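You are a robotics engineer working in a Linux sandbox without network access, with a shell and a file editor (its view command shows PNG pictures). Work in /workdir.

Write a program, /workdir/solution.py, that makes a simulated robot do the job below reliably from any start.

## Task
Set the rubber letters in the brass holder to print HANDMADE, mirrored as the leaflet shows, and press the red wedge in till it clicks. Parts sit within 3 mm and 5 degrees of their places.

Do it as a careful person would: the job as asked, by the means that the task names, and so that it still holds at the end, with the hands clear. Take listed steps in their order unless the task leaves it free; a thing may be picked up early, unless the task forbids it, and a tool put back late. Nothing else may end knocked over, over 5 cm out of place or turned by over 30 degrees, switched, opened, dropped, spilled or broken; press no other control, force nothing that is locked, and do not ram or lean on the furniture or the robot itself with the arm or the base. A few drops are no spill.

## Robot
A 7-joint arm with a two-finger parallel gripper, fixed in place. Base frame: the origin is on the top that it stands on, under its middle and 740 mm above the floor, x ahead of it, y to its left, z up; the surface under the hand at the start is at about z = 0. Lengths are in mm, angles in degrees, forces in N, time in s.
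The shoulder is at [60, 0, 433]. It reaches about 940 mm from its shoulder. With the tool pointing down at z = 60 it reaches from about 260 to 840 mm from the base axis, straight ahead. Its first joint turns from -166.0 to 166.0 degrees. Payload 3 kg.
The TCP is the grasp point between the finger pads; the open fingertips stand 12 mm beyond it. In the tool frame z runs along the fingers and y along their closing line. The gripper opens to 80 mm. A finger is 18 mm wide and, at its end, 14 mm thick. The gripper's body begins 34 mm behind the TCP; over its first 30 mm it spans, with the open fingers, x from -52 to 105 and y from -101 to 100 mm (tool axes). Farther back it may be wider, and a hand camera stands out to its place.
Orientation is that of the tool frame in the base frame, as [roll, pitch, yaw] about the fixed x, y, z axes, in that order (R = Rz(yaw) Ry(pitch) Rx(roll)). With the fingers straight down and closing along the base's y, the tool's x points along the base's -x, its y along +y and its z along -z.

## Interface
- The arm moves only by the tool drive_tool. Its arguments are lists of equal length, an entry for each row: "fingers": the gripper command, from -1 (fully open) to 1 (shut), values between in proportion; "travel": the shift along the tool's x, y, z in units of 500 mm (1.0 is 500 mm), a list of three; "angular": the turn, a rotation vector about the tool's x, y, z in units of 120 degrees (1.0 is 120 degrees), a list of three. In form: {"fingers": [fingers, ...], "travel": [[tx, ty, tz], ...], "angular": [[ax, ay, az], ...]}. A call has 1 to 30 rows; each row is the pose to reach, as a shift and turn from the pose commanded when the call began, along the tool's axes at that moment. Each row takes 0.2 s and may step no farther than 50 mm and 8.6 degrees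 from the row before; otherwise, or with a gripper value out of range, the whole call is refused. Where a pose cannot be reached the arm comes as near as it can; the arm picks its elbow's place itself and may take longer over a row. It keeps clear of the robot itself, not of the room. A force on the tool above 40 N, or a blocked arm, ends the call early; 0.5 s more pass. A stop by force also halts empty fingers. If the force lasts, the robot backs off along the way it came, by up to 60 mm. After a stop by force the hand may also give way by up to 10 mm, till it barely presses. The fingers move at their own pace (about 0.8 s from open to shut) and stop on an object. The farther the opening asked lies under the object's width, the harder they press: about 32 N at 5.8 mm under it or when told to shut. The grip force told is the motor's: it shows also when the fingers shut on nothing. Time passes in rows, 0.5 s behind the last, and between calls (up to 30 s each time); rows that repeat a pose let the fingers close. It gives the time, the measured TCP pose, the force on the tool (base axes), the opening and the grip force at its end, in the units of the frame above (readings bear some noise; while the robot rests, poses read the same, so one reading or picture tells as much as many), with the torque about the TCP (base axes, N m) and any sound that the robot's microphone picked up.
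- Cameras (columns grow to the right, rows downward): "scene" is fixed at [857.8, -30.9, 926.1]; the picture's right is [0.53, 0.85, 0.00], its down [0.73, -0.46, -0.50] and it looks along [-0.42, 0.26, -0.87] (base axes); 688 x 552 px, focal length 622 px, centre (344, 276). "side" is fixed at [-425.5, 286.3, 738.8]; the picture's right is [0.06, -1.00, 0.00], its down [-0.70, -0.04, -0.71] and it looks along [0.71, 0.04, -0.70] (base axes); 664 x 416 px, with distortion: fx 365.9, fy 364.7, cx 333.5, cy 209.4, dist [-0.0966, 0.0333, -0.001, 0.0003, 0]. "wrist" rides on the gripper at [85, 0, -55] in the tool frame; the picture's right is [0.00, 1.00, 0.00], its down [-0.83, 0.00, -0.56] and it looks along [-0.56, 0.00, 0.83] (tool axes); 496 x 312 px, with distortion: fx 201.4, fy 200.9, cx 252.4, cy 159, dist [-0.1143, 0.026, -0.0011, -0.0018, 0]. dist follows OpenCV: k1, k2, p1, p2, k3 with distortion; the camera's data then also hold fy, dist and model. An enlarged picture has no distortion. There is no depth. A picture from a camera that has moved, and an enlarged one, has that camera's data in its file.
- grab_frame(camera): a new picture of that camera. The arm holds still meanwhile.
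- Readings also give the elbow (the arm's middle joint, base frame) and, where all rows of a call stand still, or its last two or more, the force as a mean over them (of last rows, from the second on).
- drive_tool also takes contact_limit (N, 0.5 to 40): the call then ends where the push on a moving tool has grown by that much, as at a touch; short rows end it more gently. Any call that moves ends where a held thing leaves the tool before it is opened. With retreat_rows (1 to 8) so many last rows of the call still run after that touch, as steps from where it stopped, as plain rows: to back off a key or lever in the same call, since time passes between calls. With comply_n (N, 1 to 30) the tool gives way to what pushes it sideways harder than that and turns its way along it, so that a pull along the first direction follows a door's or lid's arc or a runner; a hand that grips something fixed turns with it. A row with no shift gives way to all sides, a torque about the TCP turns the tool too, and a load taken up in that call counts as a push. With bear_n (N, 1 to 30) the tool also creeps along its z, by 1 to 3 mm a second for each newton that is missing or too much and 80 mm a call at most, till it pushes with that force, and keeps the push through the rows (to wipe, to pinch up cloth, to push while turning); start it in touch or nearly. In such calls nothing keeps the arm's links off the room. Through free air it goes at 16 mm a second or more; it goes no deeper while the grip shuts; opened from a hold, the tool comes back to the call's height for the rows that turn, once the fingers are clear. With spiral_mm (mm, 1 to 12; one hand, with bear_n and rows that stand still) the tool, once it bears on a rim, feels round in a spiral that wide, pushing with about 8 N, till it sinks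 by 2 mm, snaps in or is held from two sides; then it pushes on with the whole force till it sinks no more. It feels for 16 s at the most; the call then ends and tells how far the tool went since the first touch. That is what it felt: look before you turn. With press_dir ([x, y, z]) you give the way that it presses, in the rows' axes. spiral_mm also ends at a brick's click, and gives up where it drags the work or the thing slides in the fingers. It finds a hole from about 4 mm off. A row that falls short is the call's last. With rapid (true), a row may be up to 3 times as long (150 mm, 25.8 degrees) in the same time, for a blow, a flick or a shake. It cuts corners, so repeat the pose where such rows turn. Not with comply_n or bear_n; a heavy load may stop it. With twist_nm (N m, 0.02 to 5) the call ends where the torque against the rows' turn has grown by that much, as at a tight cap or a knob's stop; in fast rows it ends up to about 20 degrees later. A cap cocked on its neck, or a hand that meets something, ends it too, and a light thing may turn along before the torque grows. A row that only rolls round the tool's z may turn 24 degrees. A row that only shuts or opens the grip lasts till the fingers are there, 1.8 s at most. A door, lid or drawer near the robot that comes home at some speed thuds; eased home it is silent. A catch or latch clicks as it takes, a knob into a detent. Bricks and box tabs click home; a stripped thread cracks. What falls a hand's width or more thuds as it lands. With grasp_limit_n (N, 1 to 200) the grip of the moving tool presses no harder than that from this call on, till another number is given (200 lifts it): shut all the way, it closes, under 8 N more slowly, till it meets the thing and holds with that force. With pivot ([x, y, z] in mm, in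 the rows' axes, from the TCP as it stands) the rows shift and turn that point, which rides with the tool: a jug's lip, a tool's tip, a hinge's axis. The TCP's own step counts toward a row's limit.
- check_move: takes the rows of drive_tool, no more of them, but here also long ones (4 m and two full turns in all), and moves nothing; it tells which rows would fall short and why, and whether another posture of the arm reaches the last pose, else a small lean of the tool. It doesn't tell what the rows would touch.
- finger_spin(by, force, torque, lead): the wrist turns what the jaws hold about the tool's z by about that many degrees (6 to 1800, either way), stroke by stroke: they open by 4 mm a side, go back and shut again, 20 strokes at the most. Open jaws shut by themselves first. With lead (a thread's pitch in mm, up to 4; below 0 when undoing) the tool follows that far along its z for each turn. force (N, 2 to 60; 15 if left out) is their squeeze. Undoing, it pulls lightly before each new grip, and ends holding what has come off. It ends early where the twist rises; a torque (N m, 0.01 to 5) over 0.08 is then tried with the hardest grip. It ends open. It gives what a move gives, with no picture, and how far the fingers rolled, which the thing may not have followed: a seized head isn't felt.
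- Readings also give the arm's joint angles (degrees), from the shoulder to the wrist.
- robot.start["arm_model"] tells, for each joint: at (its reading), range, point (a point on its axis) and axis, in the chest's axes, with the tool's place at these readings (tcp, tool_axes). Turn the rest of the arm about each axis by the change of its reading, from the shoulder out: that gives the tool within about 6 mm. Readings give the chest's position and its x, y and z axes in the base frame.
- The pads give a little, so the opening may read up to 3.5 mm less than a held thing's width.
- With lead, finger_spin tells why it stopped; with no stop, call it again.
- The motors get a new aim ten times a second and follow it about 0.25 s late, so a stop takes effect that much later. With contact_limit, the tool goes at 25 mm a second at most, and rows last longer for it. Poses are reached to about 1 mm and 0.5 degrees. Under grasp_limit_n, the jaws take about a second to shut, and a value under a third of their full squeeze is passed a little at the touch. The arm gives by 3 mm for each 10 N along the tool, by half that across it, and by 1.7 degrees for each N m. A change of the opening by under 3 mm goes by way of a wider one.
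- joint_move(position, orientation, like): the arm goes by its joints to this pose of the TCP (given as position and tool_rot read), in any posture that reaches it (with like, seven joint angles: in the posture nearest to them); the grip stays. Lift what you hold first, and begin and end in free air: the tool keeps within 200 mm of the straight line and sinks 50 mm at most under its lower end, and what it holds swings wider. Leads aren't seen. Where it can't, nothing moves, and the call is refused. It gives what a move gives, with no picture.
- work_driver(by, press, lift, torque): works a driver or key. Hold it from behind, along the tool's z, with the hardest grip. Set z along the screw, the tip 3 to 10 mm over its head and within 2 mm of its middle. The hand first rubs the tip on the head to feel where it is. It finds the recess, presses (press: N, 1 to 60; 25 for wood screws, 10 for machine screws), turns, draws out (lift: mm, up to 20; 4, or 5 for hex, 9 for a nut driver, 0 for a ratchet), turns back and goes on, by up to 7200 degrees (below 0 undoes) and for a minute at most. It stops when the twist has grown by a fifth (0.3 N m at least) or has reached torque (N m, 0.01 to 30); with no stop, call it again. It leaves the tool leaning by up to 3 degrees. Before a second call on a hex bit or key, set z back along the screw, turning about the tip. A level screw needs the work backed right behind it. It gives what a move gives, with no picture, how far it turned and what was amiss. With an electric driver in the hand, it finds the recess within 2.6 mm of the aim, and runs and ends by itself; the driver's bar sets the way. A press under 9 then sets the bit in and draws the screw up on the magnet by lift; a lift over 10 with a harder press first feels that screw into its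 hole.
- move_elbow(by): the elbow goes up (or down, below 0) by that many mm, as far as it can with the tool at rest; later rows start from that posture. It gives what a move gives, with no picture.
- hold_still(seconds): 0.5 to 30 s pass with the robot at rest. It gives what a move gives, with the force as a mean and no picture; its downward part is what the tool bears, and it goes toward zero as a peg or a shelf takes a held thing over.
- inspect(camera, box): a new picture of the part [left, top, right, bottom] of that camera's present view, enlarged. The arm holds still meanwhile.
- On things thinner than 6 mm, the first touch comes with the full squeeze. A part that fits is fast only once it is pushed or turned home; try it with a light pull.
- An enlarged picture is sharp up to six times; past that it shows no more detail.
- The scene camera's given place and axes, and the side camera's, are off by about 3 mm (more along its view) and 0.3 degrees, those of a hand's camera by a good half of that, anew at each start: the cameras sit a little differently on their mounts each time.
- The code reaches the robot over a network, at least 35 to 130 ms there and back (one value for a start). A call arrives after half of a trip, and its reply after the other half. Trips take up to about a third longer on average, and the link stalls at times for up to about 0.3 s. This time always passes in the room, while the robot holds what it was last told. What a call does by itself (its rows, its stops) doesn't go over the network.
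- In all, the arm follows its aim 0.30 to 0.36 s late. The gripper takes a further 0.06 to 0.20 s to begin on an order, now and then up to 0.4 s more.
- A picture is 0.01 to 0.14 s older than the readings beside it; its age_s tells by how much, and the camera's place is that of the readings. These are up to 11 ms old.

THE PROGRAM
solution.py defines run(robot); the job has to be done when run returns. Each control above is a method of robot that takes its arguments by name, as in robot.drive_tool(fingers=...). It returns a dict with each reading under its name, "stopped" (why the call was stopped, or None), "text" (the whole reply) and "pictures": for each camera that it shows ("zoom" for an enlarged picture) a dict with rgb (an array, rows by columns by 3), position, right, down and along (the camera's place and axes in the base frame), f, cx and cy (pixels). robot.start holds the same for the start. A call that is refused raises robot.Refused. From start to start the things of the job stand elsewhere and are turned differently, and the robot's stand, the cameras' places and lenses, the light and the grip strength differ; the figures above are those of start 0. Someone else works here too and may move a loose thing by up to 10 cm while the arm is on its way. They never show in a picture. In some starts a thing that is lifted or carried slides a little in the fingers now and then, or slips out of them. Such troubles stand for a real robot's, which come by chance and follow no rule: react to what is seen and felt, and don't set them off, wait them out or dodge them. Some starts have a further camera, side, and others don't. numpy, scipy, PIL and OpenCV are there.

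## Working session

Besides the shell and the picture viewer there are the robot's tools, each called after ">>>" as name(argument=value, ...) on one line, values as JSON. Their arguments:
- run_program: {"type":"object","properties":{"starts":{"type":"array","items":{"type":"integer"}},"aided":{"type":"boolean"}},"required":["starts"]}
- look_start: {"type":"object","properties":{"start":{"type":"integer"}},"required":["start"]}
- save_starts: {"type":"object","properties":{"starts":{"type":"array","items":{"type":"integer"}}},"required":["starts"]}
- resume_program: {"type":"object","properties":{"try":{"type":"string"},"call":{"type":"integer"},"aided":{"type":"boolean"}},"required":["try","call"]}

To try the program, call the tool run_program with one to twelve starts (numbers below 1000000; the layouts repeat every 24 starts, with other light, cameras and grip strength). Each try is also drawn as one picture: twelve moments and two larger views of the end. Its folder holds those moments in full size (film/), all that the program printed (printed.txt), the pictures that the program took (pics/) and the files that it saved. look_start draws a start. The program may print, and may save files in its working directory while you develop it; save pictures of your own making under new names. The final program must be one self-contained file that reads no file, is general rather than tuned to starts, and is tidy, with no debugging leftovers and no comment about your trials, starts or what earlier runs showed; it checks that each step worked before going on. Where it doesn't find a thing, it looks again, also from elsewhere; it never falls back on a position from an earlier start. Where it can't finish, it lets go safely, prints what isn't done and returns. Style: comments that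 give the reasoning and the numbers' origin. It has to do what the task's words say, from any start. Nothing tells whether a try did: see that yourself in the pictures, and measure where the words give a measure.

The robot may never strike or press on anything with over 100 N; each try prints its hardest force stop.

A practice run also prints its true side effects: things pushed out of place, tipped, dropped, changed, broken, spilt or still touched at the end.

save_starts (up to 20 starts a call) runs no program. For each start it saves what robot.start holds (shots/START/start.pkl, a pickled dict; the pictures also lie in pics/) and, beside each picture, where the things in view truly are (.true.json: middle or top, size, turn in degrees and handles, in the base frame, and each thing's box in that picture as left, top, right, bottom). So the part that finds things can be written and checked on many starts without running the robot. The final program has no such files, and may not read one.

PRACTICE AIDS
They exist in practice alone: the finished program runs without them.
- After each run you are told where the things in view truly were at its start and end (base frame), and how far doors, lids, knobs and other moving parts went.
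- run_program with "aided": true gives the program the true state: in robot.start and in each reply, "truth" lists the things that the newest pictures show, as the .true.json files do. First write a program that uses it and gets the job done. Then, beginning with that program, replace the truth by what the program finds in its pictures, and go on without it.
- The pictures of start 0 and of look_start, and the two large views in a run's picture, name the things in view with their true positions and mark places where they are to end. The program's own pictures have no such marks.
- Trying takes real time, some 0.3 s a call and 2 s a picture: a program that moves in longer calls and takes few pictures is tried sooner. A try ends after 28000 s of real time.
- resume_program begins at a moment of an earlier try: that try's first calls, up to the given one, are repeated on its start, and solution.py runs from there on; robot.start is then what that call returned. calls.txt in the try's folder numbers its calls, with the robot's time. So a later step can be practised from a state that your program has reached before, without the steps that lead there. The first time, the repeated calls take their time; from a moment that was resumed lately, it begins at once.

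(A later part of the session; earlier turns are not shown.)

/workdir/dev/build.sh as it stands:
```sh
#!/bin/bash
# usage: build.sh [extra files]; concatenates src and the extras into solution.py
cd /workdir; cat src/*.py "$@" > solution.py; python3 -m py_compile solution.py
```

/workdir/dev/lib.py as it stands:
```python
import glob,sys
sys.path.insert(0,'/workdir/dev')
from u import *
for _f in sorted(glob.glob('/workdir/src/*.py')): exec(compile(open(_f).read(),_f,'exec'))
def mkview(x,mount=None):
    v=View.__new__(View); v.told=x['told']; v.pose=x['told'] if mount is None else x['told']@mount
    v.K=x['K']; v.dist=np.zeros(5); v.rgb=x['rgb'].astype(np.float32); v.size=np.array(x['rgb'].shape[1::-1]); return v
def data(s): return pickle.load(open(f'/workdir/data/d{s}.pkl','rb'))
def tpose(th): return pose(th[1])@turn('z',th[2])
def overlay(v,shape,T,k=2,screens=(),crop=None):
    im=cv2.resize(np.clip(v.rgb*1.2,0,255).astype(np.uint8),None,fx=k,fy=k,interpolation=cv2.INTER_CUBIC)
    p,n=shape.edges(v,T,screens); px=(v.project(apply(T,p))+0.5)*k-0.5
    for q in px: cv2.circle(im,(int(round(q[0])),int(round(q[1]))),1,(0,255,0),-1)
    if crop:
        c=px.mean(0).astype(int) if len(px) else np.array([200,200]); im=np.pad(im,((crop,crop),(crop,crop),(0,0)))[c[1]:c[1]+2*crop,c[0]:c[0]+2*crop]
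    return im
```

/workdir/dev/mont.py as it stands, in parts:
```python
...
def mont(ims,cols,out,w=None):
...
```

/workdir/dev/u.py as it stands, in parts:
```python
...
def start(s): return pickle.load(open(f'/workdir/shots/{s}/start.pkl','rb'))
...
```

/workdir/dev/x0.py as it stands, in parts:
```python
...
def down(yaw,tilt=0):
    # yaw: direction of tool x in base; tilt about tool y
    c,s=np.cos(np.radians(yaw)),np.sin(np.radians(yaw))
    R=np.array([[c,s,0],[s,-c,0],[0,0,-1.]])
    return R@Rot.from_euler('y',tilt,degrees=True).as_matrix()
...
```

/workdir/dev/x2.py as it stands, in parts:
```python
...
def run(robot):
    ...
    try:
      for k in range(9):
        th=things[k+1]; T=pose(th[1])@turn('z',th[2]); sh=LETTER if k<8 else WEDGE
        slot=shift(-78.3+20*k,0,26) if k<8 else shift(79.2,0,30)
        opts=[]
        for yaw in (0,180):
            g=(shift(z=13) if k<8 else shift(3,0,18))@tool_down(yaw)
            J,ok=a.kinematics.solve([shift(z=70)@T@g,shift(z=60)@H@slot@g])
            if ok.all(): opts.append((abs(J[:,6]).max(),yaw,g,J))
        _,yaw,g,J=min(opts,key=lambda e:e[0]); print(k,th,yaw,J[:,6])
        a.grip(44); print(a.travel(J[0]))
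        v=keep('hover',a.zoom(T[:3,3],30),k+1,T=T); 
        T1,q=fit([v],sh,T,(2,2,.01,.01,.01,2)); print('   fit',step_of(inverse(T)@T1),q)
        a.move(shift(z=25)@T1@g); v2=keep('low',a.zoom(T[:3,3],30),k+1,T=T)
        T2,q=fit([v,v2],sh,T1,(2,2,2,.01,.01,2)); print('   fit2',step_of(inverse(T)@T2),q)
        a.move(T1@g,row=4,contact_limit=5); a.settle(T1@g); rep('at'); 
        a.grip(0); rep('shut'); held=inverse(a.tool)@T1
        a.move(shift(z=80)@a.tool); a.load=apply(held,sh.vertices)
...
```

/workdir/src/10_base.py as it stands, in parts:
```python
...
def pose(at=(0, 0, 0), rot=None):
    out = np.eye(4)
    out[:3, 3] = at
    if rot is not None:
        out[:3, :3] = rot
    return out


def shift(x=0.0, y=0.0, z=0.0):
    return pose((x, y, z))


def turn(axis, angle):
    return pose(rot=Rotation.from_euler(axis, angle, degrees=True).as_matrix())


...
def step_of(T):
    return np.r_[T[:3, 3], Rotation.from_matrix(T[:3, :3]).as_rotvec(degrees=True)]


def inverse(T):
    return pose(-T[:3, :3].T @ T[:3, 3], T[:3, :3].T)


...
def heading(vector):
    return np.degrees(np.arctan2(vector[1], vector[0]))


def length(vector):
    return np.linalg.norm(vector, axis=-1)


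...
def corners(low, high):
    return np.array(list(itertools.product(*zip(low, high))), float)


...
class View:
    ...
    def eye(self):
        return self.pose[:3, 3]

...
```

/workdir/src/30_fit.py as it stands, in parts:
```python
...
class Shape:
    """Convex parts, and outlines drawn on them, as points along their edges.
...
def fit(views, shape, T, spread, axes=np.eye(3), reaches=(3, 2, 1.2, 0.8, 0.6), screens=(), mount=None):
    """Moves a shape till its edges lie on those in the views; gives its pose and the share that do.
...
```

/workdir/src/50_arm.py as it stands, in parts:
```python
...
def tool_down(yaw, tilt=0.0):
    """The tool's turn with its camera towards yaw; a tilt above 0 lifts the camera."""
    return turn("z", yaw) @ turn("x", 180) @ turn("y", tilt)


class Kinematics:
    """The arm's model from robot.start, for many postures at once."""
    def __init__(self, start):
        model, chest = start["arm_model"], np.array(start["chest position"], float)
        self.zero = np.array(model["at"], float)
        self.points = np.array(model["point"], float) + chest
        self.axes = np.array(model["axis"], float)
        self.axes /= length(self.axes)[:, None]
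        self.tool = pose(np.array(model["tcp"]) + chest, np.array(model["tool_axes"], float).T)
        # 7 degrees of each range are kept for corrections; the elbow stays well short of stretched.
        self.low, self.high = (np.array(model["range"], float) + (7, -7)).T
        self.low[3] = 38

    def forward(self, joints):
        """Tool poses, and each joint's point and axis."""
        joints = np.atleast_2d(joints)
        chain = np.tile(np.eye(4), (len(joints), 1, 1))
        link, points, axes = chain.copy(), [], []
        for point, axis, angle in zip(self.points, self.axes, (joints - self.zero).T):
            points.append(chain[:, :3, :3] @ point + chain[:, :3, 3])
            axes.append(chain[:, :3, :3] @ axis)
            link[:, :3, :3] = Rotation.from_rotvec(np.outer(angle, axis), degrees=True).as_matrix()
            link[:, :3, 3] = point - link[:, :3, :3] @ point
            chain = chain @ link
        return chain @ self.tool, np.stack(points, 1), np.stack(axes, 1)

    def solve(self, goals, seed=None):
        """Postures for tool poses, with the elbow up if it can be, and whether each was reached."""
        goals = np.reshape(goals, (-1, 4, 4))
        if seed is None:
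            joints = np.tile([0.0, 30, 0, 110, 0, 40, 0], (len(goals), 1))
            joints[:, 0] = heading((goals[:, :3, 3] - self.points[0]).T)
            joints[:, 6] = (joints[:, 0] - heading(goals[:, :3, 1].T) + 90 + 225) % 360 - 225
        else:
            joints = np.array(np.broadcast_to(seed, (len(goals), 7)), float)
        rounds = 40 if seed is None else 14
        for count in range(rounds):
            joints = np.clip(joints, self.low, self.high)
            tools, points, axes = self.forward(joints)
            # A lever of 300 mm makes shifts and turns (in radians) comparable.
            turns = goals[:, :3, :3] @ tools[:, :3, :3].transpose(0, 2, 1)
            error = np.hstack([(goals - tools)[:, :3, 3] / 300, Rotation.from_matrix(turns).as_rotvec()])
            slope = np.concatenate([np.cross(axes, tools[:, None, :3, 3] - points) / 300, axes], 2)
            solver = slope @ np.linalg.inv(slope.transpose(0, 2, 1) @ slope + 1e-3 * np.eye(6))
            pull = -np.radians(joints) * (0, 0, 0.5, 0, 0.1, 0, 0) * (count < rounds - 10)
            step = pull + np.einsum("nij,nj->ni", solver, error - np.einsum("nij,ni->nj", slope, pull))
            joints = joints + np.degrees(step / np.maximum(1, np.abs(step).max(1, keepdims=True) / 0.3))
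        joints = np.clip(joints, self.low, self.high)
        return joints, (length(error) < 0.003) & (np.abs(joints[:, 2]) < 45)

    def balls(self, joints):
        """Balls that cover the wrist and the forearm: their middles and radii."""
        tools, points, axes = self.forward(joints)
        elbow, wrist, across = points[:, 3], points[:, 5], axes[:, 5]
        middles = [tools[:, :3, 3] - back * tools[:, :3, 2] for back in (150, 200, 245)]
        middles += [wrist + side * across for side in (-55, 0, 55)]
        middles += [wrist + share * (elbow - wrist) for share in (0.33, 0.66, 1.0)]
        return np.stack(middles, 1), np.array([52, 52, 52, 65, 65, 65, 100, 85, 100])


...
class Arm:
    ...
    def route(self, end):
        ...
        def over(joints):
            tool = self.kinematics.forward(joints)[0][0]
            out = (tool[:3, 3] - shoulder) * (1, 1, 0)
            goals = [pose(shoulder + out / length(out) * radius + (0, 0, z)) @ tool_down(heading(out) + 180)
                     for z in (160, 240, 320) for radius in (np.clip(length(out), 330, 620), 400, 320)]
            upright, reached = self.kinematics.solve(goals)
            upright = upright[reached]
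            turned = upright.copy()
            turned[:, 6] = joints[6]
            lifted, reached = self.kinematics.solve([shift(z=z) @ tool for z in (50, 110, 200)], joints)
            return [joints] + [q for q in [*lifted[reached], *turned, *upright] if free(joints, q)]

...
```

```bash
cd /workdir; python3 - <<'E'
import re
p='src/50_arm.py'; t=open(p).read()
a=t.index("        # 7 degrees of each range"); b=t.index("    def forward(self")
t=t[:a]+'''        # 6 degrees of each range are kept for corrections; the elbow stays well short of stretched.
        self.low, self.high = (np.array(model["range"], float) + (6, -6)).T
        self.low[3] = 38

'''+t[b:]
a=t.index("    def solve(self"); b=t.index("    def balls(self")
t=t[:a]+'''    def solve(self, goals):
        """Postures for tool poses, and whether each was reached.

        The elbow is up if it can be. Close to the base only a wrist turned aside reaches down.
        """
        goals = np.reshape(goals, (-1, 4, 4))
        joints, reached = np.zeros((len(goals), 7)), np.zeros(len(goals), bool)
        bearing = heading((goals[:, :3, 3] - self.points[0]).T)
        for aside in (0, 70, -70):
            if not reached.all():
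                seeds = np.tile([0.0, 30, 0, 120, aside, 25, 0], (len(goals), 1))
                seeds[:, 0] = bearing
                seeds[:, 6] = (bearing - aside - heading(goals[:, :3, 1].T) + 90 + 225) % 360 - 225
                rest = ~reached
                joints[rest], reached[rest] = self.follow(goals[rest], seeds[rest], 30)
        return joints, reached

    def follow(self, goals, seeds, rounds=12):
        """Postures for tool poses near the given postures, and whether each was reached."""
        goals = np.reshape(goals, (-1, 4, 4))
        joints = np.array(np.broadcast_to(seeds, (len(goals), 7)), float)
        for count in range(rounds):
            joints = np.clip(joints, self.low, self.high)
            tools, points, axes = self.forward(joints)
            # A lever of 300 mm makes shifts and turns (in radians) comparable.
            turns = goals[:, :3, :3] @ tools[:, :3, :3].transpose(0, 2, 1)
            error = np.hstack([(goals - tools)[:, :3, 3] / 300, Rotation.from_matrix(turns).as_rotvec()])
            slope = np.concatenate([np.cross(axes, tools[:, None, :3, 3] - points) / 300, axes], 2)
            # The spare joint goes to keeping the elbow up and all joints off their ends.
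            pull = np.clip(joints, self.low + 12, self.high - 12) - joints - joints * (0, 0, 0.2, 0, 0.02, 0, 0)
            pull = np.radians(pull) * (count < rounds - 12)
            for _ in range(2):
                solver = slope @ np.linalg.inv(slope.transpose(0, 2, 1) @ slope + 1e-3 * np.eye(6))
                step = pull + np.einsum("nij,nj->ni", solver, error - np.einsum("nij,ni->nj", slope, pull))
                slope[np.where(step < 0, joints <= self.low, joints >= self.high)] = 0
            joints = joints + np.degrees(step / np.maximum(1, np.abs(step).max(1, keepdims=True) / 0.3))
        joints = np.clip(joints, self.low, self.high)
        return joints, (length(error) < 0.003) & (np.abs(joints[:, 2]) < 45)

'''+t[b:]
t=t.replace("self.kinematics.solve([shift(z=z) @ tool for z in (50, 110, 200)], joints)","self.kinematics.follow([shift(z=z) @ tool for z in (50, 110, 200)], joints)")
open(p,'w').write(t)
E
cd dev; python3 - <<'E'
from lib import *
import time
np.set_printoptions(precision=0,suppress=True,linewidth=200)
st=start(1); K=Kinematics(st)
for z in (30,100,160):
  for x in (240,280,320,360,400,500,700,800,850):
    G=[pose((x,0,z))@tool_down(y) for y in range(0,360,10)]
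    t=time.time(); J,ok=K.solve(G); print(z,x,''.join('#' if o else '.' for o in ok),J[12],'%.2f'%(time.time()-t))
E
```

```text
30 240 #################################### [ 39.  40. -16. 157. 147.  19. -62.] 0.20
30 280 #################################### [ 31.  39. -13. 152. 142.  13. -61.] 0.20
30 320 #################################### [ -0.  41.  -0. 166.  -0. -27.  60.] 0.07
30 360 #################################### [ -0.  39.  -0. 161.  -0. -20.  60.] 0.07
30 400 #################################### [ -0.  38.   0. 155.  -0. -13.  60.] 0.08
30 500 #################################### [ -0.  40.   0. 139.  -0.   0.  60.] 0.07
30 700 #################################### [-0. 55. -0. 98. -0. 26. 60.] 0.07
30 800 #################################### [-0. 71. -0. 65. -0. 44. 60.] 0.07
30 850 .................................... [ 0. 85. -0. 38.  0. 56. 60.] 0.23
100 240 #################################### [ 28.  22. -10. 163. 144.   6. -65.] 0.19
100 280 #################################### [ 26.  23.  -7. 160. 130.   3. -51.] 0.12
100 320 #################################### [ 26.  27. -37. 168. -59. -19. 109.] 0.07
100 360 #################################### [  0.  21.  -0. 168.  -0.  -9.  60.] 0.08
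100 400 #################################### [ -0.  22.   0. 162.  -0.  -4.  60.] 0.07
100 500 #################################### [ -0.  27.   0. 145.  -0.   8.  60.] 0.06
100 700 #################################### [ -0.  46.  -0. 103.  -0.  31.  60.] 0.04
100 800 #################################### [-0. 61. -0. 72. -0. 46. 60.] 0.04
100 850 ####..############################## [-0. 77. -0. 42.  0. 61. 60.] 0.13
160 240 #################################### [-26.   8.  43. 168. 140.  -9. -64.] 0.19
160 280 .................................... [  69.  -49. -104.  168.  -93.   48.  113.] 0.21
160 320 .................................... [-103.   36.   76.  168.  -84.   35.  113.] 0.21
160 360 .................................... [-73.  11.  58. 168. -56.  11. 100.] 0.22
160 400 #################################### [ -0.   7.   0. 166.   0.   8.  60.] 0.07
160 500 #################################### [ -0.  16.   0. 148.  -0.  16.  60.] 0.07
160 700 #################################### [ -0.  38.  -0. 106.  -0.  36.  60.] 0.04
160 800 #################################### [-0. 54. -0. 76. -0. 50. 60.] 0.07
160 850 ####..############################## [-0. 68. -0. 50. -0. 62. 60.] 0.15
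```

```bash
cd /workdir; sed -i 's/opts.append((abs(J\[:,6\]).max(),yaw,g,J))/opts.append((abs(J[:,6]+45).max()+abs(J[:,4]).max(),yaw,g,J))/; s/print(k,th,yaw,J\[:,6\])/print(k,th,yaw,J.round(0))/' dev/x2.py; dev/build.sh dev/table.py dev/x2.py
```

```text
(no output)
```

>>> run_program(starts=[1], aided=true)

```text
start 1: the program ran to its end; ended at 377 s after 321 calls; force stops 0; side effects: none; picture: runs/009_start1/film.png
truly, at the start (base frame, mm): brass letter holder middle [351.0, -321.0, 13.0], turned 91.0 degrees; rubber letter e middle [288.0, -139.0, 24.0], turned -101.0 degrees; rubber letter d middle [272.0, -437.0, 18.0], turned 3.0 degrees; rubber letter a middle [352.0, -516.0, 24.0], turned 104.0 degrees; rubber letter m middle [278.0, -201.0, 18.0], turned 65.0 degrees; rubber letter d middle [284.0, -277.0, 18.0], turned -15.0 degrees; rubber letter n middle [162.0, -459.0, 18.0], turned 138.0 degrees; rubber letter a middle [417.0, -64.0, 18.0], turned 162.0 degrees; rubber letter h middle [295.0, 35.0, 24.0], turned 53.0 degrees; red wedge middle [228.0, -381.0, 22.0], turned -124.0 degrees; rubber letter t middle [330.0, -52.0, 24.0], turned -87.0 degrees; word stamp leaflet middle [575.0, -350.0, 133.0], turned -86.0 degrees; first letter board middle [295.0, -54.0, 6.0], turned -87.0 degrees; rubber letter s middle [260.0, -56.0, 24.0], turned -87.0 degrees
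truly, at the end (base frame, mm): brass letter holder middle [351.0, -321.0, 13.0], turned 92.0 degrees; rubber letter e middle [353.0, -399.0, 27.0], turned 91.0 degrees; rubber letter d middle [353.0, -379.0, 27.0], turned 91.0 degrees; rubber letter a middle [353.0, -359.0, 27.0], turned 91.0 degrees; rubber letter m middle [351.0, -339.0, 27.0], turned 91.0 degrees; rubber letter d middle [299.0, -349.0, 18.0], turned -13.0 degrees; rubber letter n middle [351.0, -300.0, 27.0], turned 92.0 degrees; rubber letter a middle [350.0, -280.0, 27.0], turned 92.0 degrees; rubber letter h middle [350.0, -260.0, 27.0], turned 92.0 degrees; red wedge middle [349.0, -240.0, 31.0], turned 91.0 degrees; word stamp leaflet middle [575.0, -350.0, 133.0], turned -86.0 degrees; rubber letter t middle [330.0, -52.0, 24.0], turned -87.0 degrees; first letter board middle [295.0, -54.0, 6.0], turned -87.0 degrees; rubber letter s middle [260.0, -56.0, 24.0], turned -87.0 degrees; second letter board middle [285.0, -621.0, 9.0], turned -89.0 degrees; rubber letter r middle [320.0, -681.0, 24.0], turned -89.0 degrees
4734549146345
8 ('red wedge', [228.0, -381.0, 22.0], -124.0, 0) 0 [[ -67.   24.    0.  149.   -0.    7. -123.]
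 [ -40.   22.    0.  157.   -0.    2.   49.]]
True
   fit [-1.14  0.14 -0.   -0.    0.    0.3 ] 0.9070132188789145
   fit2 [-1.41  0.13 -0.02 -0.    0.    0.1 ] 0.8950557838053276
    at [227.5, -383.0, 40.2] [0.0, 0.0, -0.4] 43.6 None
    shut [227.6, -382.7, 39.9] [-1.1, -0.2, 0.9] 19.4 None
   held [-1.08  0.75 -0.23  0.09 -0.43  0.03] 0.8870880290729911
True
   holder [-0.5   0.18  0.   -0.   -0.    0.02] 0.7699103958596447
    over [349.5, -238.5, 87.6] [-0.4, -0.1, 0.5] 19.6 None
    down [348.9, -238.0, 48.9] [1.4, 2.1, -0.9] 19.6 stopped in row 29: the force on the tool changed by as much as was asked; the commanded pose now lies on the row's line, as far along as the tool got
       [80.06  0.47 30.99  0.   -0.2  -0.12] .0], [0.0, 1.0, 0.0], [0.0, 0.0, 1.0]]
heard: snap
stopped in row 29: the force on the tool changed by as much as was asked; the commanded pose now lies on the row's line, as far along as the tool got
    clear [347.8, -238.6, 119.3] [0.3, 0.4, 0.0] 31.4 None
   holder [-0.32  0.21  0.   -0.   -0.    0.11] 0.7653321602622927
   placed [80.32  0.04 29.57 -0.1   0.05 -0.24] 0.9535072102111449
    touch [349.2, -242.2, 65.5] [0.3, 0.0, -0.3] 0.2 stopped in row 19: the force on the tool changed by as much as was asked; the commanded pose now lies on the row's line, as far along as the tool got
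    press [349.2, -242.1, 65.4] [-0.5, 0.7, 3.3] 0.2 None
time_s: 346.4
position: [349.2, -242.1, 65.4]
tool_rot: [-180.0, 0.2, 91.3]
force: [-0.5, 0.7, 3.3]
mean force: [-0.55, 0.45, 2.85]
moment: [0.06, 0.05, -0.01]
opening: 0.2
gripper_force: 15.5
joint angles: [-39.3, 31.1, 0.3, 153.0, 3.5, -4.3, 46.1]
elbow: [239.6, -149.9, 661.8]
joints allow a turn  {}
    press [349.3, -242.0, 65.4] [-1.8, 1.3, 6.4] 0.2 None
 {}
    press [349.4, -241.7, 65.4] [-1.3, 1.9, 9.3] 0.2 None
 {}
    press [349.4, -241.9, 65.4] [-2.3, 4.9, 12.4] 0.2 None
 {}
    press [349.5, -241.7, 65.4] [-2.5, 2.1, 12.3] 0.2 None
 {}
    press [349.5, -241.9, 65.4] [-2.1, 5.2, 17.6] 0.2 None
 {}
    press [349.4, -242.0, 65.4] [-4.4, 3.3, 21.7] 0.2 None
 {}
    press [349.5, -242.1, 65.4] [-3.2, 4.1, 21.5] 0.2 None
 {}
    press [349.7, -242.1, 65.4] [-3.8, 3.0, 26.2] 0.2 None
 {}
    press [350.0, -241.9, 65.5] [-2.8, 4.0, 27.2] 0.2 None
 {}
    press [350.3, -241.6, 65.5] [-2.6, 4.2, 28.5] 0.2 None
 {}
    press [350.5, -241.6, 65.5] [-2.3, 7.7, 34.3] 0.2 None
 {}
```

```bash
cd /workdir/runs/009_start1; ls; head -150 printed.txt | cut -c1-170 | sed 's/stopped in row \([0-9]*\): the force on the tool changed.*/STOP \1/'; cp data.pkl ../../data/e1.pkl
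```

```text
calls.txt
data.pkl
film
film.png
pics
printed.txt
solution.py
holder [ 351.62 -320.19   -0.     -0.     -0.     91.21] 0.7910751678285864 [ 0.95  2.16 -3.61  0.17  0.17  0.13]
0 ('rubber letter e', [288.0, -139.0, 24.0], -101.0, 0) 0 [[-11.  23. -33. 168. -59. -14. -63.]
 [-54.  31.   0. 135.  -0.  14.  35.]]
True
   fit [-0.21  0.3   0.    0.   -0.    0.33] 0.8099038230046326
   fit2 [-0.23  0.32  0.31  0.   -0.    0.7 ] 0.8016619673941243
    at [289.3, -138.6, 36.0] [-0.2, 0.1, 0.0] 43.9 None
    shut [288.2, -138.9, 36.2] [0.4, 0.0, -0.1] 19.3 None
   held [-0.25 -0.05 -0.26  0.14  3.72 -0.11] 0.7177773697112785
True
   holder [-0.56  0.34 -0.    0.   -0.    0.04] 0.7274583565728374
    over [352.5, -396.9, 60.1] [0.1, -0.5, 0.3] 19.3 None
    down [353.3, -396.1, 39.1] [1.0, 0.9, 0.9] 19.3 STOP 17
       [-76.    -0.06  26.9   -0.1   -0.     0.33] [1.0, 0.0, 0.0], [0.0, 1.0, 0.0], [0.0, 0.0, 1.0]]
STOP 17
    up [353.4, -395.9, 39.7] [0.4, -0.2, 0.5] 19.3 None
    pack [353.5, -398.6, 39.9] [0.3, -0.3, -0.7] 19.3 None
       [-78.46  -0.12  27.7    0.3   -0.2   -0.18]
    clear [353.9, -396.3, 110.0] [0.1, 0.1, -0.4] 31.5 None
   holder [-0.67  0.38  0.   -0.    0.    0.15] 0.7057470097909454
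   placed [-77.48   0.2   26.01  -0.08   0.05   0.24] 0.8520601940559485
1 ('rubber letter d', [272.0, -437.0, 18.0], 3.0, 0) 180 [[ -64.   30.    0.  137.   -0.   13.  -67.]
 [ -52.   30.    0.  138.   -0.   12. -144.]]
True
   fit [ 0.14  0.18  0.   -0.   -0.    0.06] 0.862683419897912
   fit2 [-0.02  0.2   0.46 -0.   -0.    0.05] 0.8470453770427375
    at [272.1, -436.6, 31.2] [-1.0, 0.6, 0.3] 43.5 None
    shut [272.1, -436.6, 31.2] [-0.4, -0.2, 0.5] 19.4 None
   held [-0.63  0.71  0.71 -0.01 -4.76 -0.16] 0.7019787228099793
True
   holder [ 1.46 -0.66 -0.   -0.    0.   -0.15] 0.7485080495697666
    over [352.7, -377.0, 61.1] [-0.5, 0.0, -1.0] 19.5 None
    down [353.0, -377.6, 39.7] [0.3, -0.4, -0.1] 19.5 STOP 17
       [-56.76  -0.4   26.5    0.     0.1   -0.1 ] 
    up [353.0, -377.5, 40.7] [0.4, 0.3, 0.3] 19.5 None
    pack [352.5, -378.7, 40.8] [0.2, 3.1, -1.6] 19.5 None
       [-57.8    0.15  27.6    0.1   -0.1   -0.1 ]
    clear [351.4, -379.0, 111.1] [0.3, -0.2, -0.4] 31.5 None
   holder [ 1.3  -0.66 -0.   -0.    0.   -0.13] 0.7411776649854422
   placed [-57.49  -0.06  26.23   0.04   0.22  -0.37] 0.770321195346801
2 ('rubber letter a', [352.0, -516.0, 24.0], 104.0, 0) 0 [[-60.  39.  -0. 115.  -0.  26.  15.]
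 [-51.  29.   0. 141.  -0.  10.  38.]]
True
   fit [-0.04  0.03 -0.   -0.    0.   -0.55] 0.868788796164005
   fit2 [ 0.07  0.11  0.64 -0.   -0.   -0.52] 0.8370203683443038
    at [351.8, -516.3, 37.2] [-0.4, -0.1, 0.3] 43.6 None
    shut [351.8, -516.1, 36.5] [-0.3, -0.5, -0.5] 19.4 None
   held [-0.53  0.33  0.07 -0.12  3.43  0.16] 0.6973104965188748
True
   holder [ 0.    0.78 -0.   -0.    0.   -0.09] 0.7169334375667018
    over [352.8, -356.3, 61.1] [0.3, 0.1, -0.6] 19.4 None
    down [352.6, -356.1, 39.2] [-0.6, -0.1, 0.5] 19.4 STOP 18
       [-36.67   0.03  26.7   -0.1    0.6   -0.48] 
    up [352.5, -356.0, 40.3] [-0.7, 0.0, -0.4] 19.4 None
    pack [352.2, -357.7, 40.0] [-0.4, -0.2, 0.0] 19.4 None
       [-38.11   0.48  27.5    0.    -0.1    0.12]
    clear [353.6, -357.4, 109.3] [0.5, 0.7, 0.1] 31.5 None
   holder [-0.73  0.78  0.   -0.    0.    0.12] 0.7273374487053238
   placed [-39.02  -0.36  25.36   0.21  -0.08  -0.16] 0.8915532258708426
3 ('rubber letter m', [278.0, -201.0, 18.0], 65.0, 0) 180 [[ -39.   21.   -9.  168.  -20.   -9.  -92.]
 [ -49.   28.    0.  144.   -0.    8. -141.]]
True
   fit [ 1.27 -0.12  0.   -0.   -0.   -0.68] 0.8431697415967198
   fit2 [ 1.08 -0.1   0.4  -0.   -0.   -0.61] 0.8398661272220478
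    at [279.6, -199.4, 31.0] [0.0, -1.0, -0.2] 43.7 None
    shut [279.6, -199.5, 30.9] [-0.1, -1.0, 1.0] 20.1 None
   held [-0.64 -0.87 -0.21  0.13 -3.97  0.28] 0.680410541640865
True
   holder [ 0.71 -0.49  0.    0.   -0.   -0.09] 0.6660270787026802
    over [351.2, -335.7, 60.5] [0.1, 0.1, 0.3] 19.5 None
    down [351.4, -335.9, 39.3] [0.5, 0.5, 0.2] 19.5 STOP 17
       [-16.38   0.04  26.4   -0.1   -0.    -0.03] 
    up [351.0, -335.7, 40.3] [0.0, 0.1, -0.2] 19.5 None
    pack [351.4, -338.3, 40.1] [0.2, 0.7, -0.6] 19.5 None
       [-18.8    0.23  27.2    0.5    0.1    0.07]
    clear [351.3, -336.8, 109.9] [0.0, 0.6, -0.4] 31.3 None
   holder [ 0.36 -0.41 -0.   -0.    0.   -0.13] 0.6851907367662639
   placed [-17.53   0.06  26.48  -0.01   0.27  -0.46] 0.7866612057208257
4 ('rubber letter d', [284.0, -277.0, 18.0], -15.0, 0) 180 [[ -51.   22.    0.  159.   -0.   -2.  -36.]
 [ -48.   27.    0.  146.   -0.    7. -139.]]
True
   fit [ 0.01 -0.    0.    0.    0.   -0.  ] 0.0
   fit2 [-0.31  1.23 -0.14 -0.   -0.    0.33] 0.0322561294788857
    at [283.9, -276.8, 31.4] [-0.1, 0.5, -0.2] 43.6 None
    shut [283.9, -276.9, 31.4] [0.5, 0.5, 0.8] 0.1 None
   held [ 0.77  0.09 -0.96 -0.08  0.49  0.03] 0.2055559921356408
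True
   holder [ 0.08  0.07  0.   -0.    0.    0.14] 0.6934039256714705
    over [351.2, -316.3, 61.2] [-0.2, 0.1, 0.2] 0.1 None
    down [351.5, -316.2, 37.5] [0.6, -0.8, 0.9] 0.1 STOP 17
       [ 3.84 -0.13 24.1   0.1   0.1  -0.12] 
    up [351.3, -316.3, 38.4] [0.0, 1.2, 0.0] 0.1 None
    pack [351.2, -318.7, 38.4] [-0.1, 0.4, -0.7] 0.1 None
       [ 1.42  0.17 25.   -0.1  -0.2   0.28]
    clear [352.7, -319.3, 108.2] [-0.2, -1.2, -0.8] 32.1 None
   holder [ 0.14 -0.23 -0.   -0.   -0.    0.04] 0.7358536654298353
   placed [-1.82  0.02 28.23 -0.02 -0.04  0.1 ] 0.30436340370014586
5 ('rubber letter n', [162.0, -459.0, 18.0], 138.0, 0) 0 [[-77.  29.   0. 139.  -0.  11. -35.]
 [-46.  26.   0. 149.  -0.   5.  43.]]
True
   fit [ 0.63 -0.46 -0.   -0.    0.   -0.13] 0.9123644950421369
   fit2 [ 0.69 -0.43  0.54 -0.    0.   -0.19] 0.8609330584574665
    at [161.8, -459.1, 31.3] [0.4, 0.8, 0.2] 44.1 None
    shut [161.9, -459.1, 31.3] [1.1, 0.1, -0.4] 19.5 None
   held [-0.21  0.22 -0.43 -0.02  3.94  0.04] 0.720029193062998
True
   holder [-1.02  0.85  0.   -0.    0.   -0.05] 0.7585487533999155
    over [350.9, -295.9, 61.2] [0.0, 0.0, -0.4] 19.5 None
    down [351.2, -297.2, 40.3] [0.5, -0.8, -0.5] 19.5 STOP 16
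       [23.22  0.04 27.    0.   -0.   -0.19] 
    up [351.1, -296.3, 41.1] [-1.7, -0.2, -1.9] 19.5 None
    pack [351.2, -300.1, 42.2] [-1.0, 0.0, 0.0] 19.5 None
       [20.32  0.11 28.9   0.   -0.   -0.19]
    clear [352.2, -299.5, 112.0] [-1.0, -0.2, 0.2] 31.4 None
   holder [-0.87  0.58  0.   -0.    0.   -0.06] 0.7436040620756335
   placed [20.83 -0.4  25.88  0.14  0.02  0.  ] 0.8721865685144155
6 ('rubber letter a', [417.0, -64.0, 18.0], 162.0, 0) 0 [[-10.  23.   0. 158.  -0.  -1.   8.]
 [-44.  25.   0. 151.  -0.   4.  45.]]
True
   fit [-0.44 -0.55  0.    0.    0.   -0.04] 0.9212132975015764
   fit2 [-0.13 -0.65  0.58  0.    0.   -0.12] 0.8707848940961522
    at [417.8, -63.7, 31.1] [0.1, 0.3, -0.1] 43.2 None
    shut [417.7, -63.7, 31.1] [0.6, 0.4, 0.2] 19.4 None
   held [ 0.94 -0.67  0.55 -0.05  4.72 -0.23] 0.6926098006874079
True
   holder [-0.5  -0.08  0.    0.   -0.    0.03] 0.7310027962455047
    over [350.2, -276.8, 60.9] [0.0, 0.2, 0.3] 19.4 None
    down [350.5, -277.4, 54.2] [-0.5, 0.8, 0.1] 19.4 STOP 6
       [43.34 -0.25 41.1   0.    0.3  -0.34] 
    up [350.5, -277.1, 55.1] [-0.4, -0.3, 0.7] 19.4 None
    pack [350.5, -279.7, 54.9] [-0.2, 0.2, -0.5] 19.4 None
       [41.13 -0.27 41.8  -0.3  -0.1   0.16]
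    clear [351.0, -278.6, 126.2] [0.4, 0.1, 0.0] 31.4 None
   holder [-0.3   0.02  0.   -0.   -0.   -0.02] 0.7411556071632908
   placed [42.18  0.23 25.97 -0.16 -0.11  0.21] 0.8734553398502681
7 ('rubber letter h', [295.0, 35.0, 24.0], 53.0, 0) 0 [[ 31.  21.  -3. 160. 120.   1.  35.]
 [-42.  24.   0. 154.  -0.   2.  47.]]
True
   fit [ 0.11  0.74  0.    0.   -0.   -0.39] 0.8445054457219933
   fit2 [ 0.4   0.85  0.47  0.   -0.   -0.5 ] 0.838262169642133
    at [294.6, 35.8, 37.2] [-0.5, 0.1, -0.6] 43.3 None
    shut [294.6, 35.8, 37.1] [0.1, -0.1, 0.2] 19.4 None
   held [0.53 0.46 0.47 0.02 4.34 0.2 ] 0.7002845259999476
True
   holder [-0.17  0.07  0.   -0.   -0.    0.14] 0.7683825597984171
    over [349.4, -257.0, 61.2] [0.6, 1.0, -0.8] 19.4 None
    down [350.1, -257.4, 39.9] [0.2, -0.8, 0.9] 19.4 STOP 17
       [63.29 -0.13 26.8   0.4   0.    0.02] 
    up [350.0, -256.5, 40.6] [0.3, 0.1, 0.2] 19.4 None
    pack [349.6, -259.9, 40.9] [0.8, -0.9, -0.6] 19.4 None
```

View /workdir/runs/009_start1/film.png

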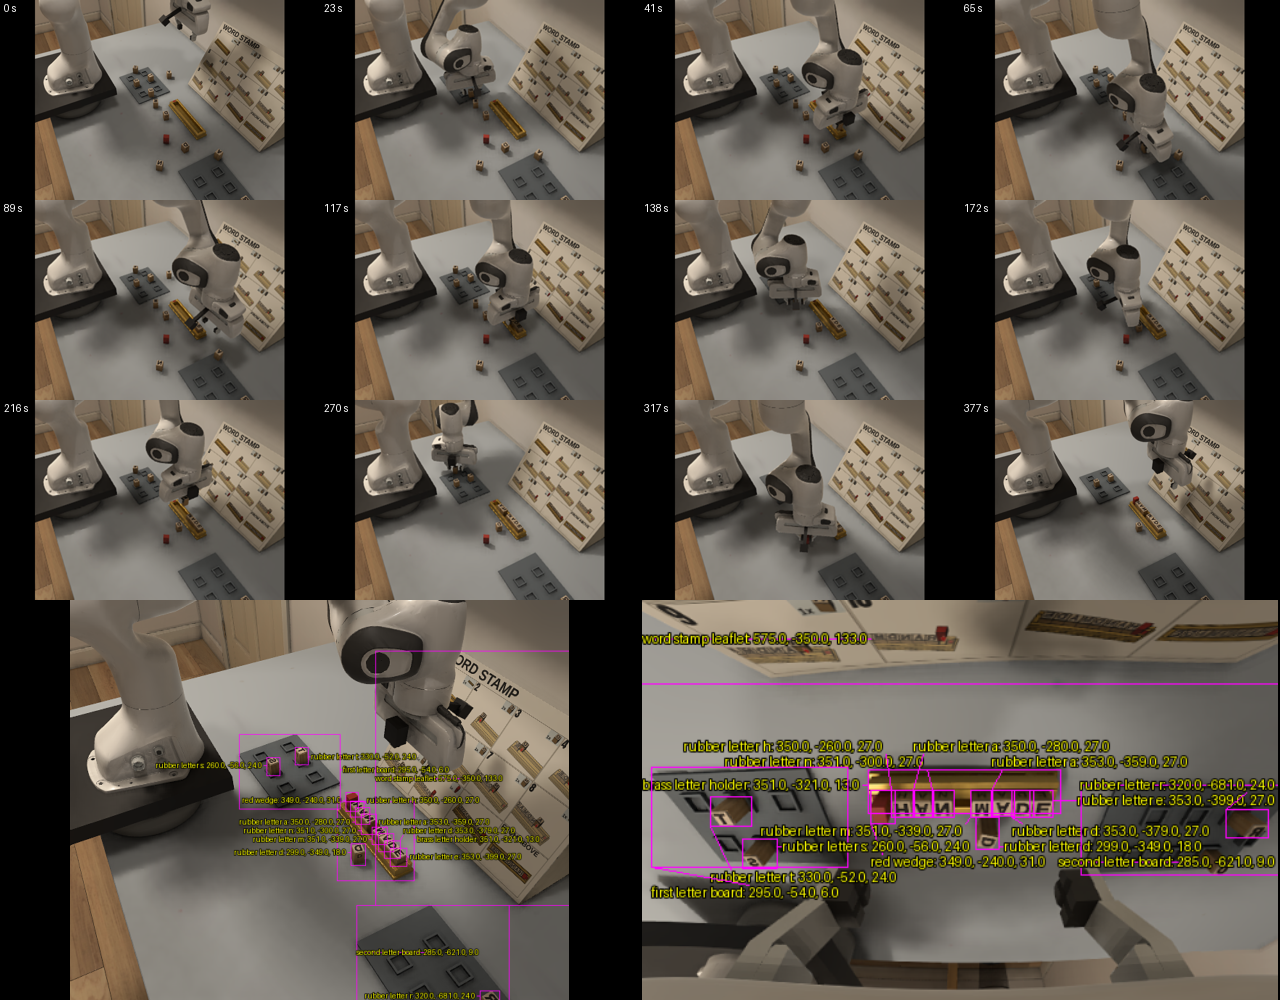

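```bash
cd /workdir/runs/009_start1; grep -n -i "heard\|snap" calls.txt | head; head -5 calls.txt | cut -c1-300; cd ../../dev; python3 - <<'E'
from lib import *
D=pickle.load(open('../data/e1.pkl','rb')); S=D['shots']
ims=[x['rgb'] for x in S if x['tag']=='held' and x['name'] in (1,2,4,9)]
ims+=[x['rgb'] for x in S if x['tag']=='over' and x['name'] in (1,2,7,9)]
ims+=[x['rgb'] for x in S if x['tag']=='above' and x['name'] in (1,2,7,9)]
ims+=[x['rgb'] for x in S if x['tag']=='placed' and x['name'] in (1,2,7,9)]
mont(ims,4,'../pics/z.png')
E
```

```text
1 2.0 s joint_move
2 2.1 s inspect
3 2.3 s inspect
4 2.4 s inspect
5 5.3 s joint_move
```

View /workdir/pics/z.png

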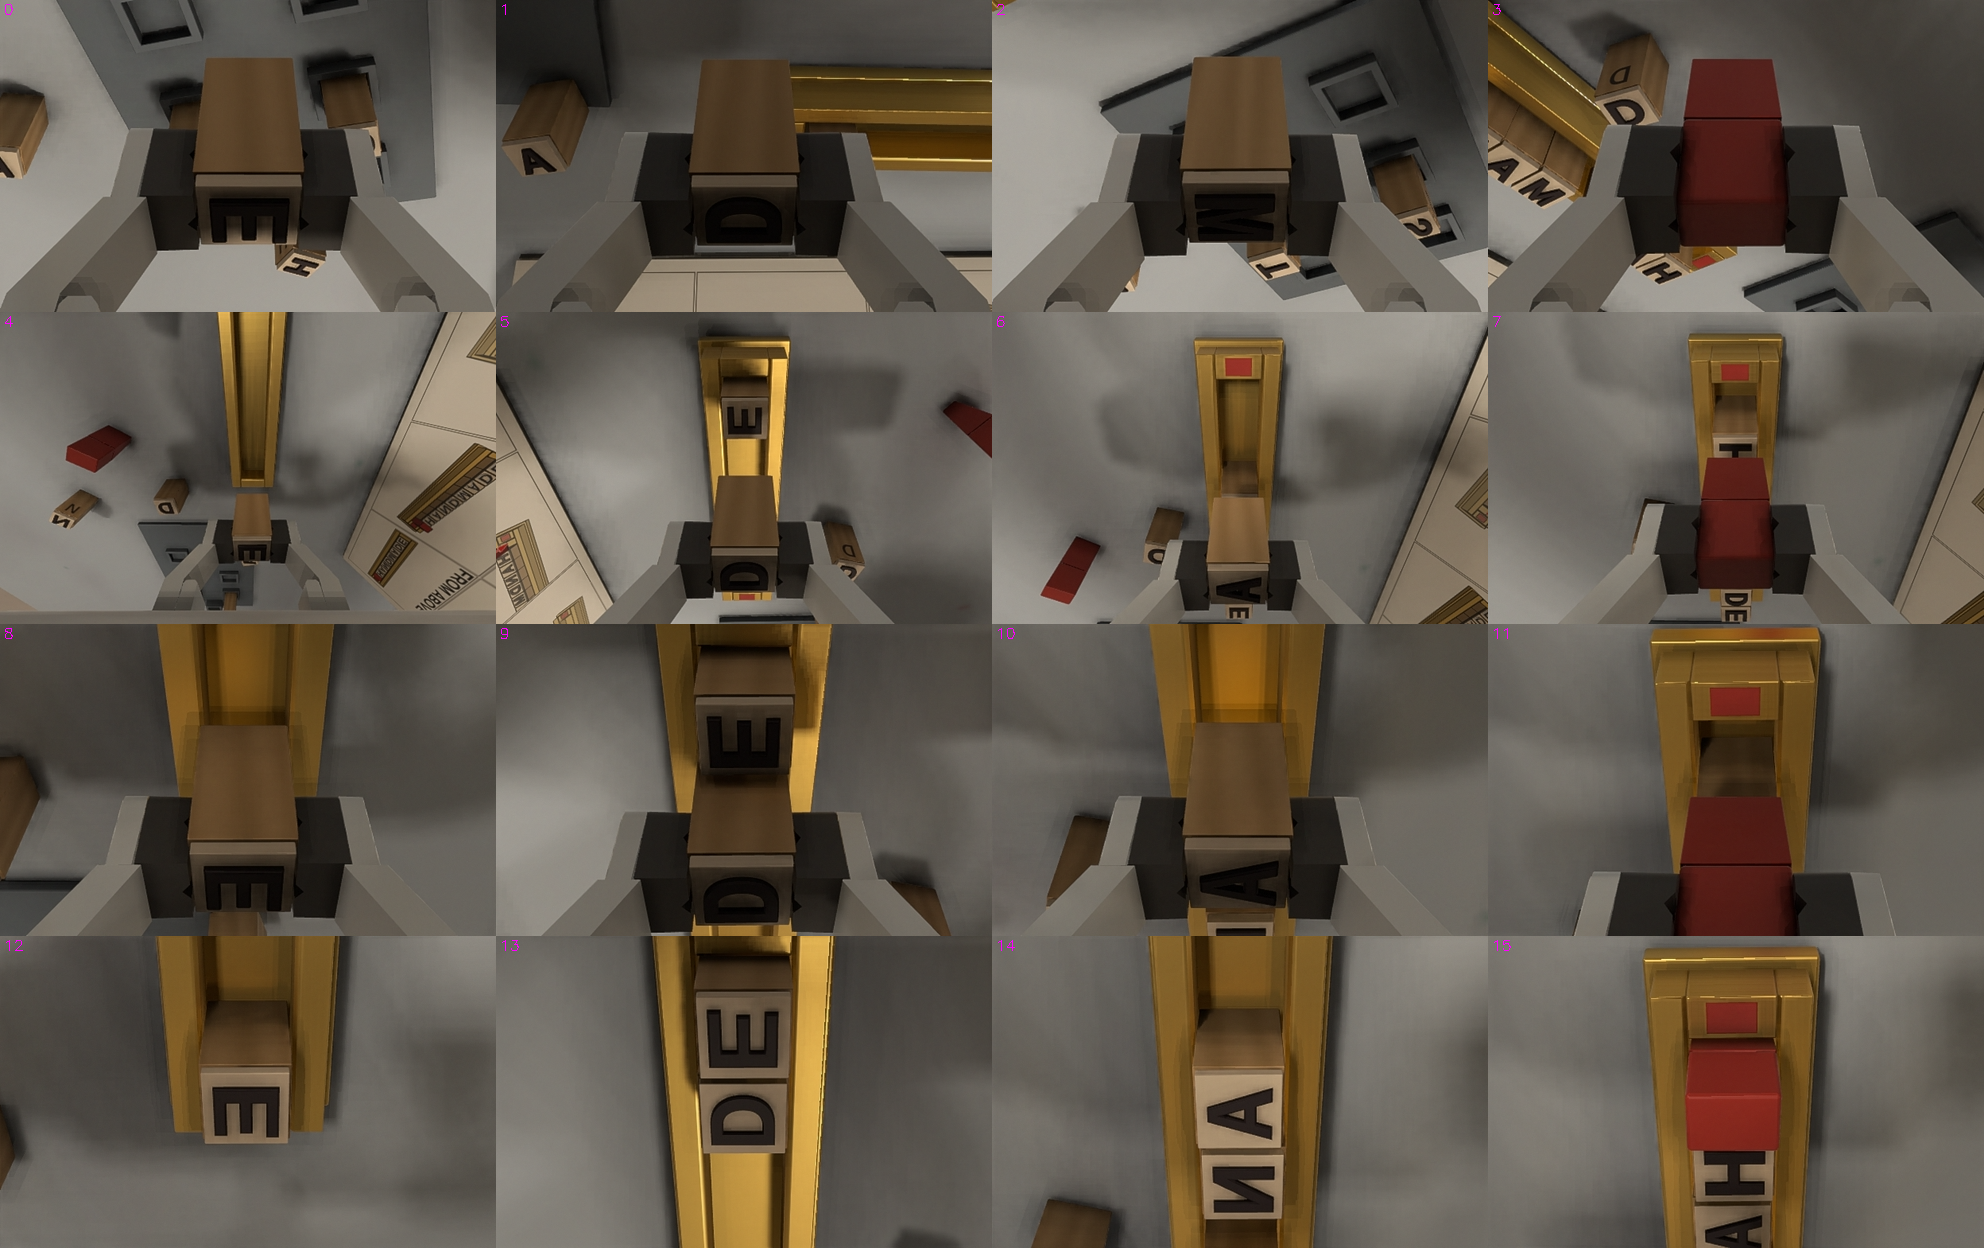

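```bash
cd /workdir/dev; cat > t_d5.py <<'E'
from lib import *
np.set_printoptions(precision=2,suppress=True,linewidth=200)
def rect(x0,x1,y0,y1,z): return np.array([(x0,y0,z),(x1,y0,z),(x1,y1,z),(x0,y1,z)],float)
def letter(wt=15,ph=9.5,pt=17,ch=1.6,hw=9.95,bot=-18):
    foot=[corners((-hw,-hw,bot+ch),(hw,hw,wt))]+([rect(-hw+ch,hw-ch,-hw+ch,hw-ch,bot)] if ch>0 else [])
    return Shape([np.vstack(foot),corners((-ph,-ph,wt),(ph,ph,pt))])
if __name__=='__main__':
  D=pickle.load(open('../data/e1.pkl','rb')); S=D['shots']; M=D['mount']
  ims=[]
  for x in [x for x in S if x['tag']=='held' and x['name'] in (1,2,4,6)]:
    v=mkview(x,M); T=x['T']
    for ch in (1.6,0):
        T3,q=fit([v],letter(ch=ch),T,(2,1,2,.5,3,.5),axes=x['tool'][:3,:3]); print(ch,step_of(inverse(x['tool'])@T3@turn('x',180)),q)
        ims.append(overlay(v,letter(ch=ch),T3,2,crop=240))
  mont(ims,4,'../pics/z.png')
E
python3 t_d5.py
```

```text
1.6 [-0.24 -0.03 12.45 -0.02 -3.41 -0.06] 0.719763215770039
0 [-0.72  0.02 12.21 -0.17 -6.43 -0.04] 0.6806521430930838
1.6 [  0.64   0.61  12.47  -7.31  -0.07 179.83] 0.701201375036682
0 [ -0.16   0.56  12.73 -10.93  -0.05 179.66] 0.7091388275629459
1.6 [  1.16  -0.27  13.37  -6.29   0.17 179.85] 0.683875300574465
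0 [  0.93  -0.24  12.96 -10.69   0.21 179.55] 0.6913310581080483
1.6 [ 0.37  0.36 13.72 -0.04 -4.09 -0.13] 0.7277083047945282
0 [-0.3   0.38 13.87  0.   -6.64 -0.18] 0.7046581766199075
```

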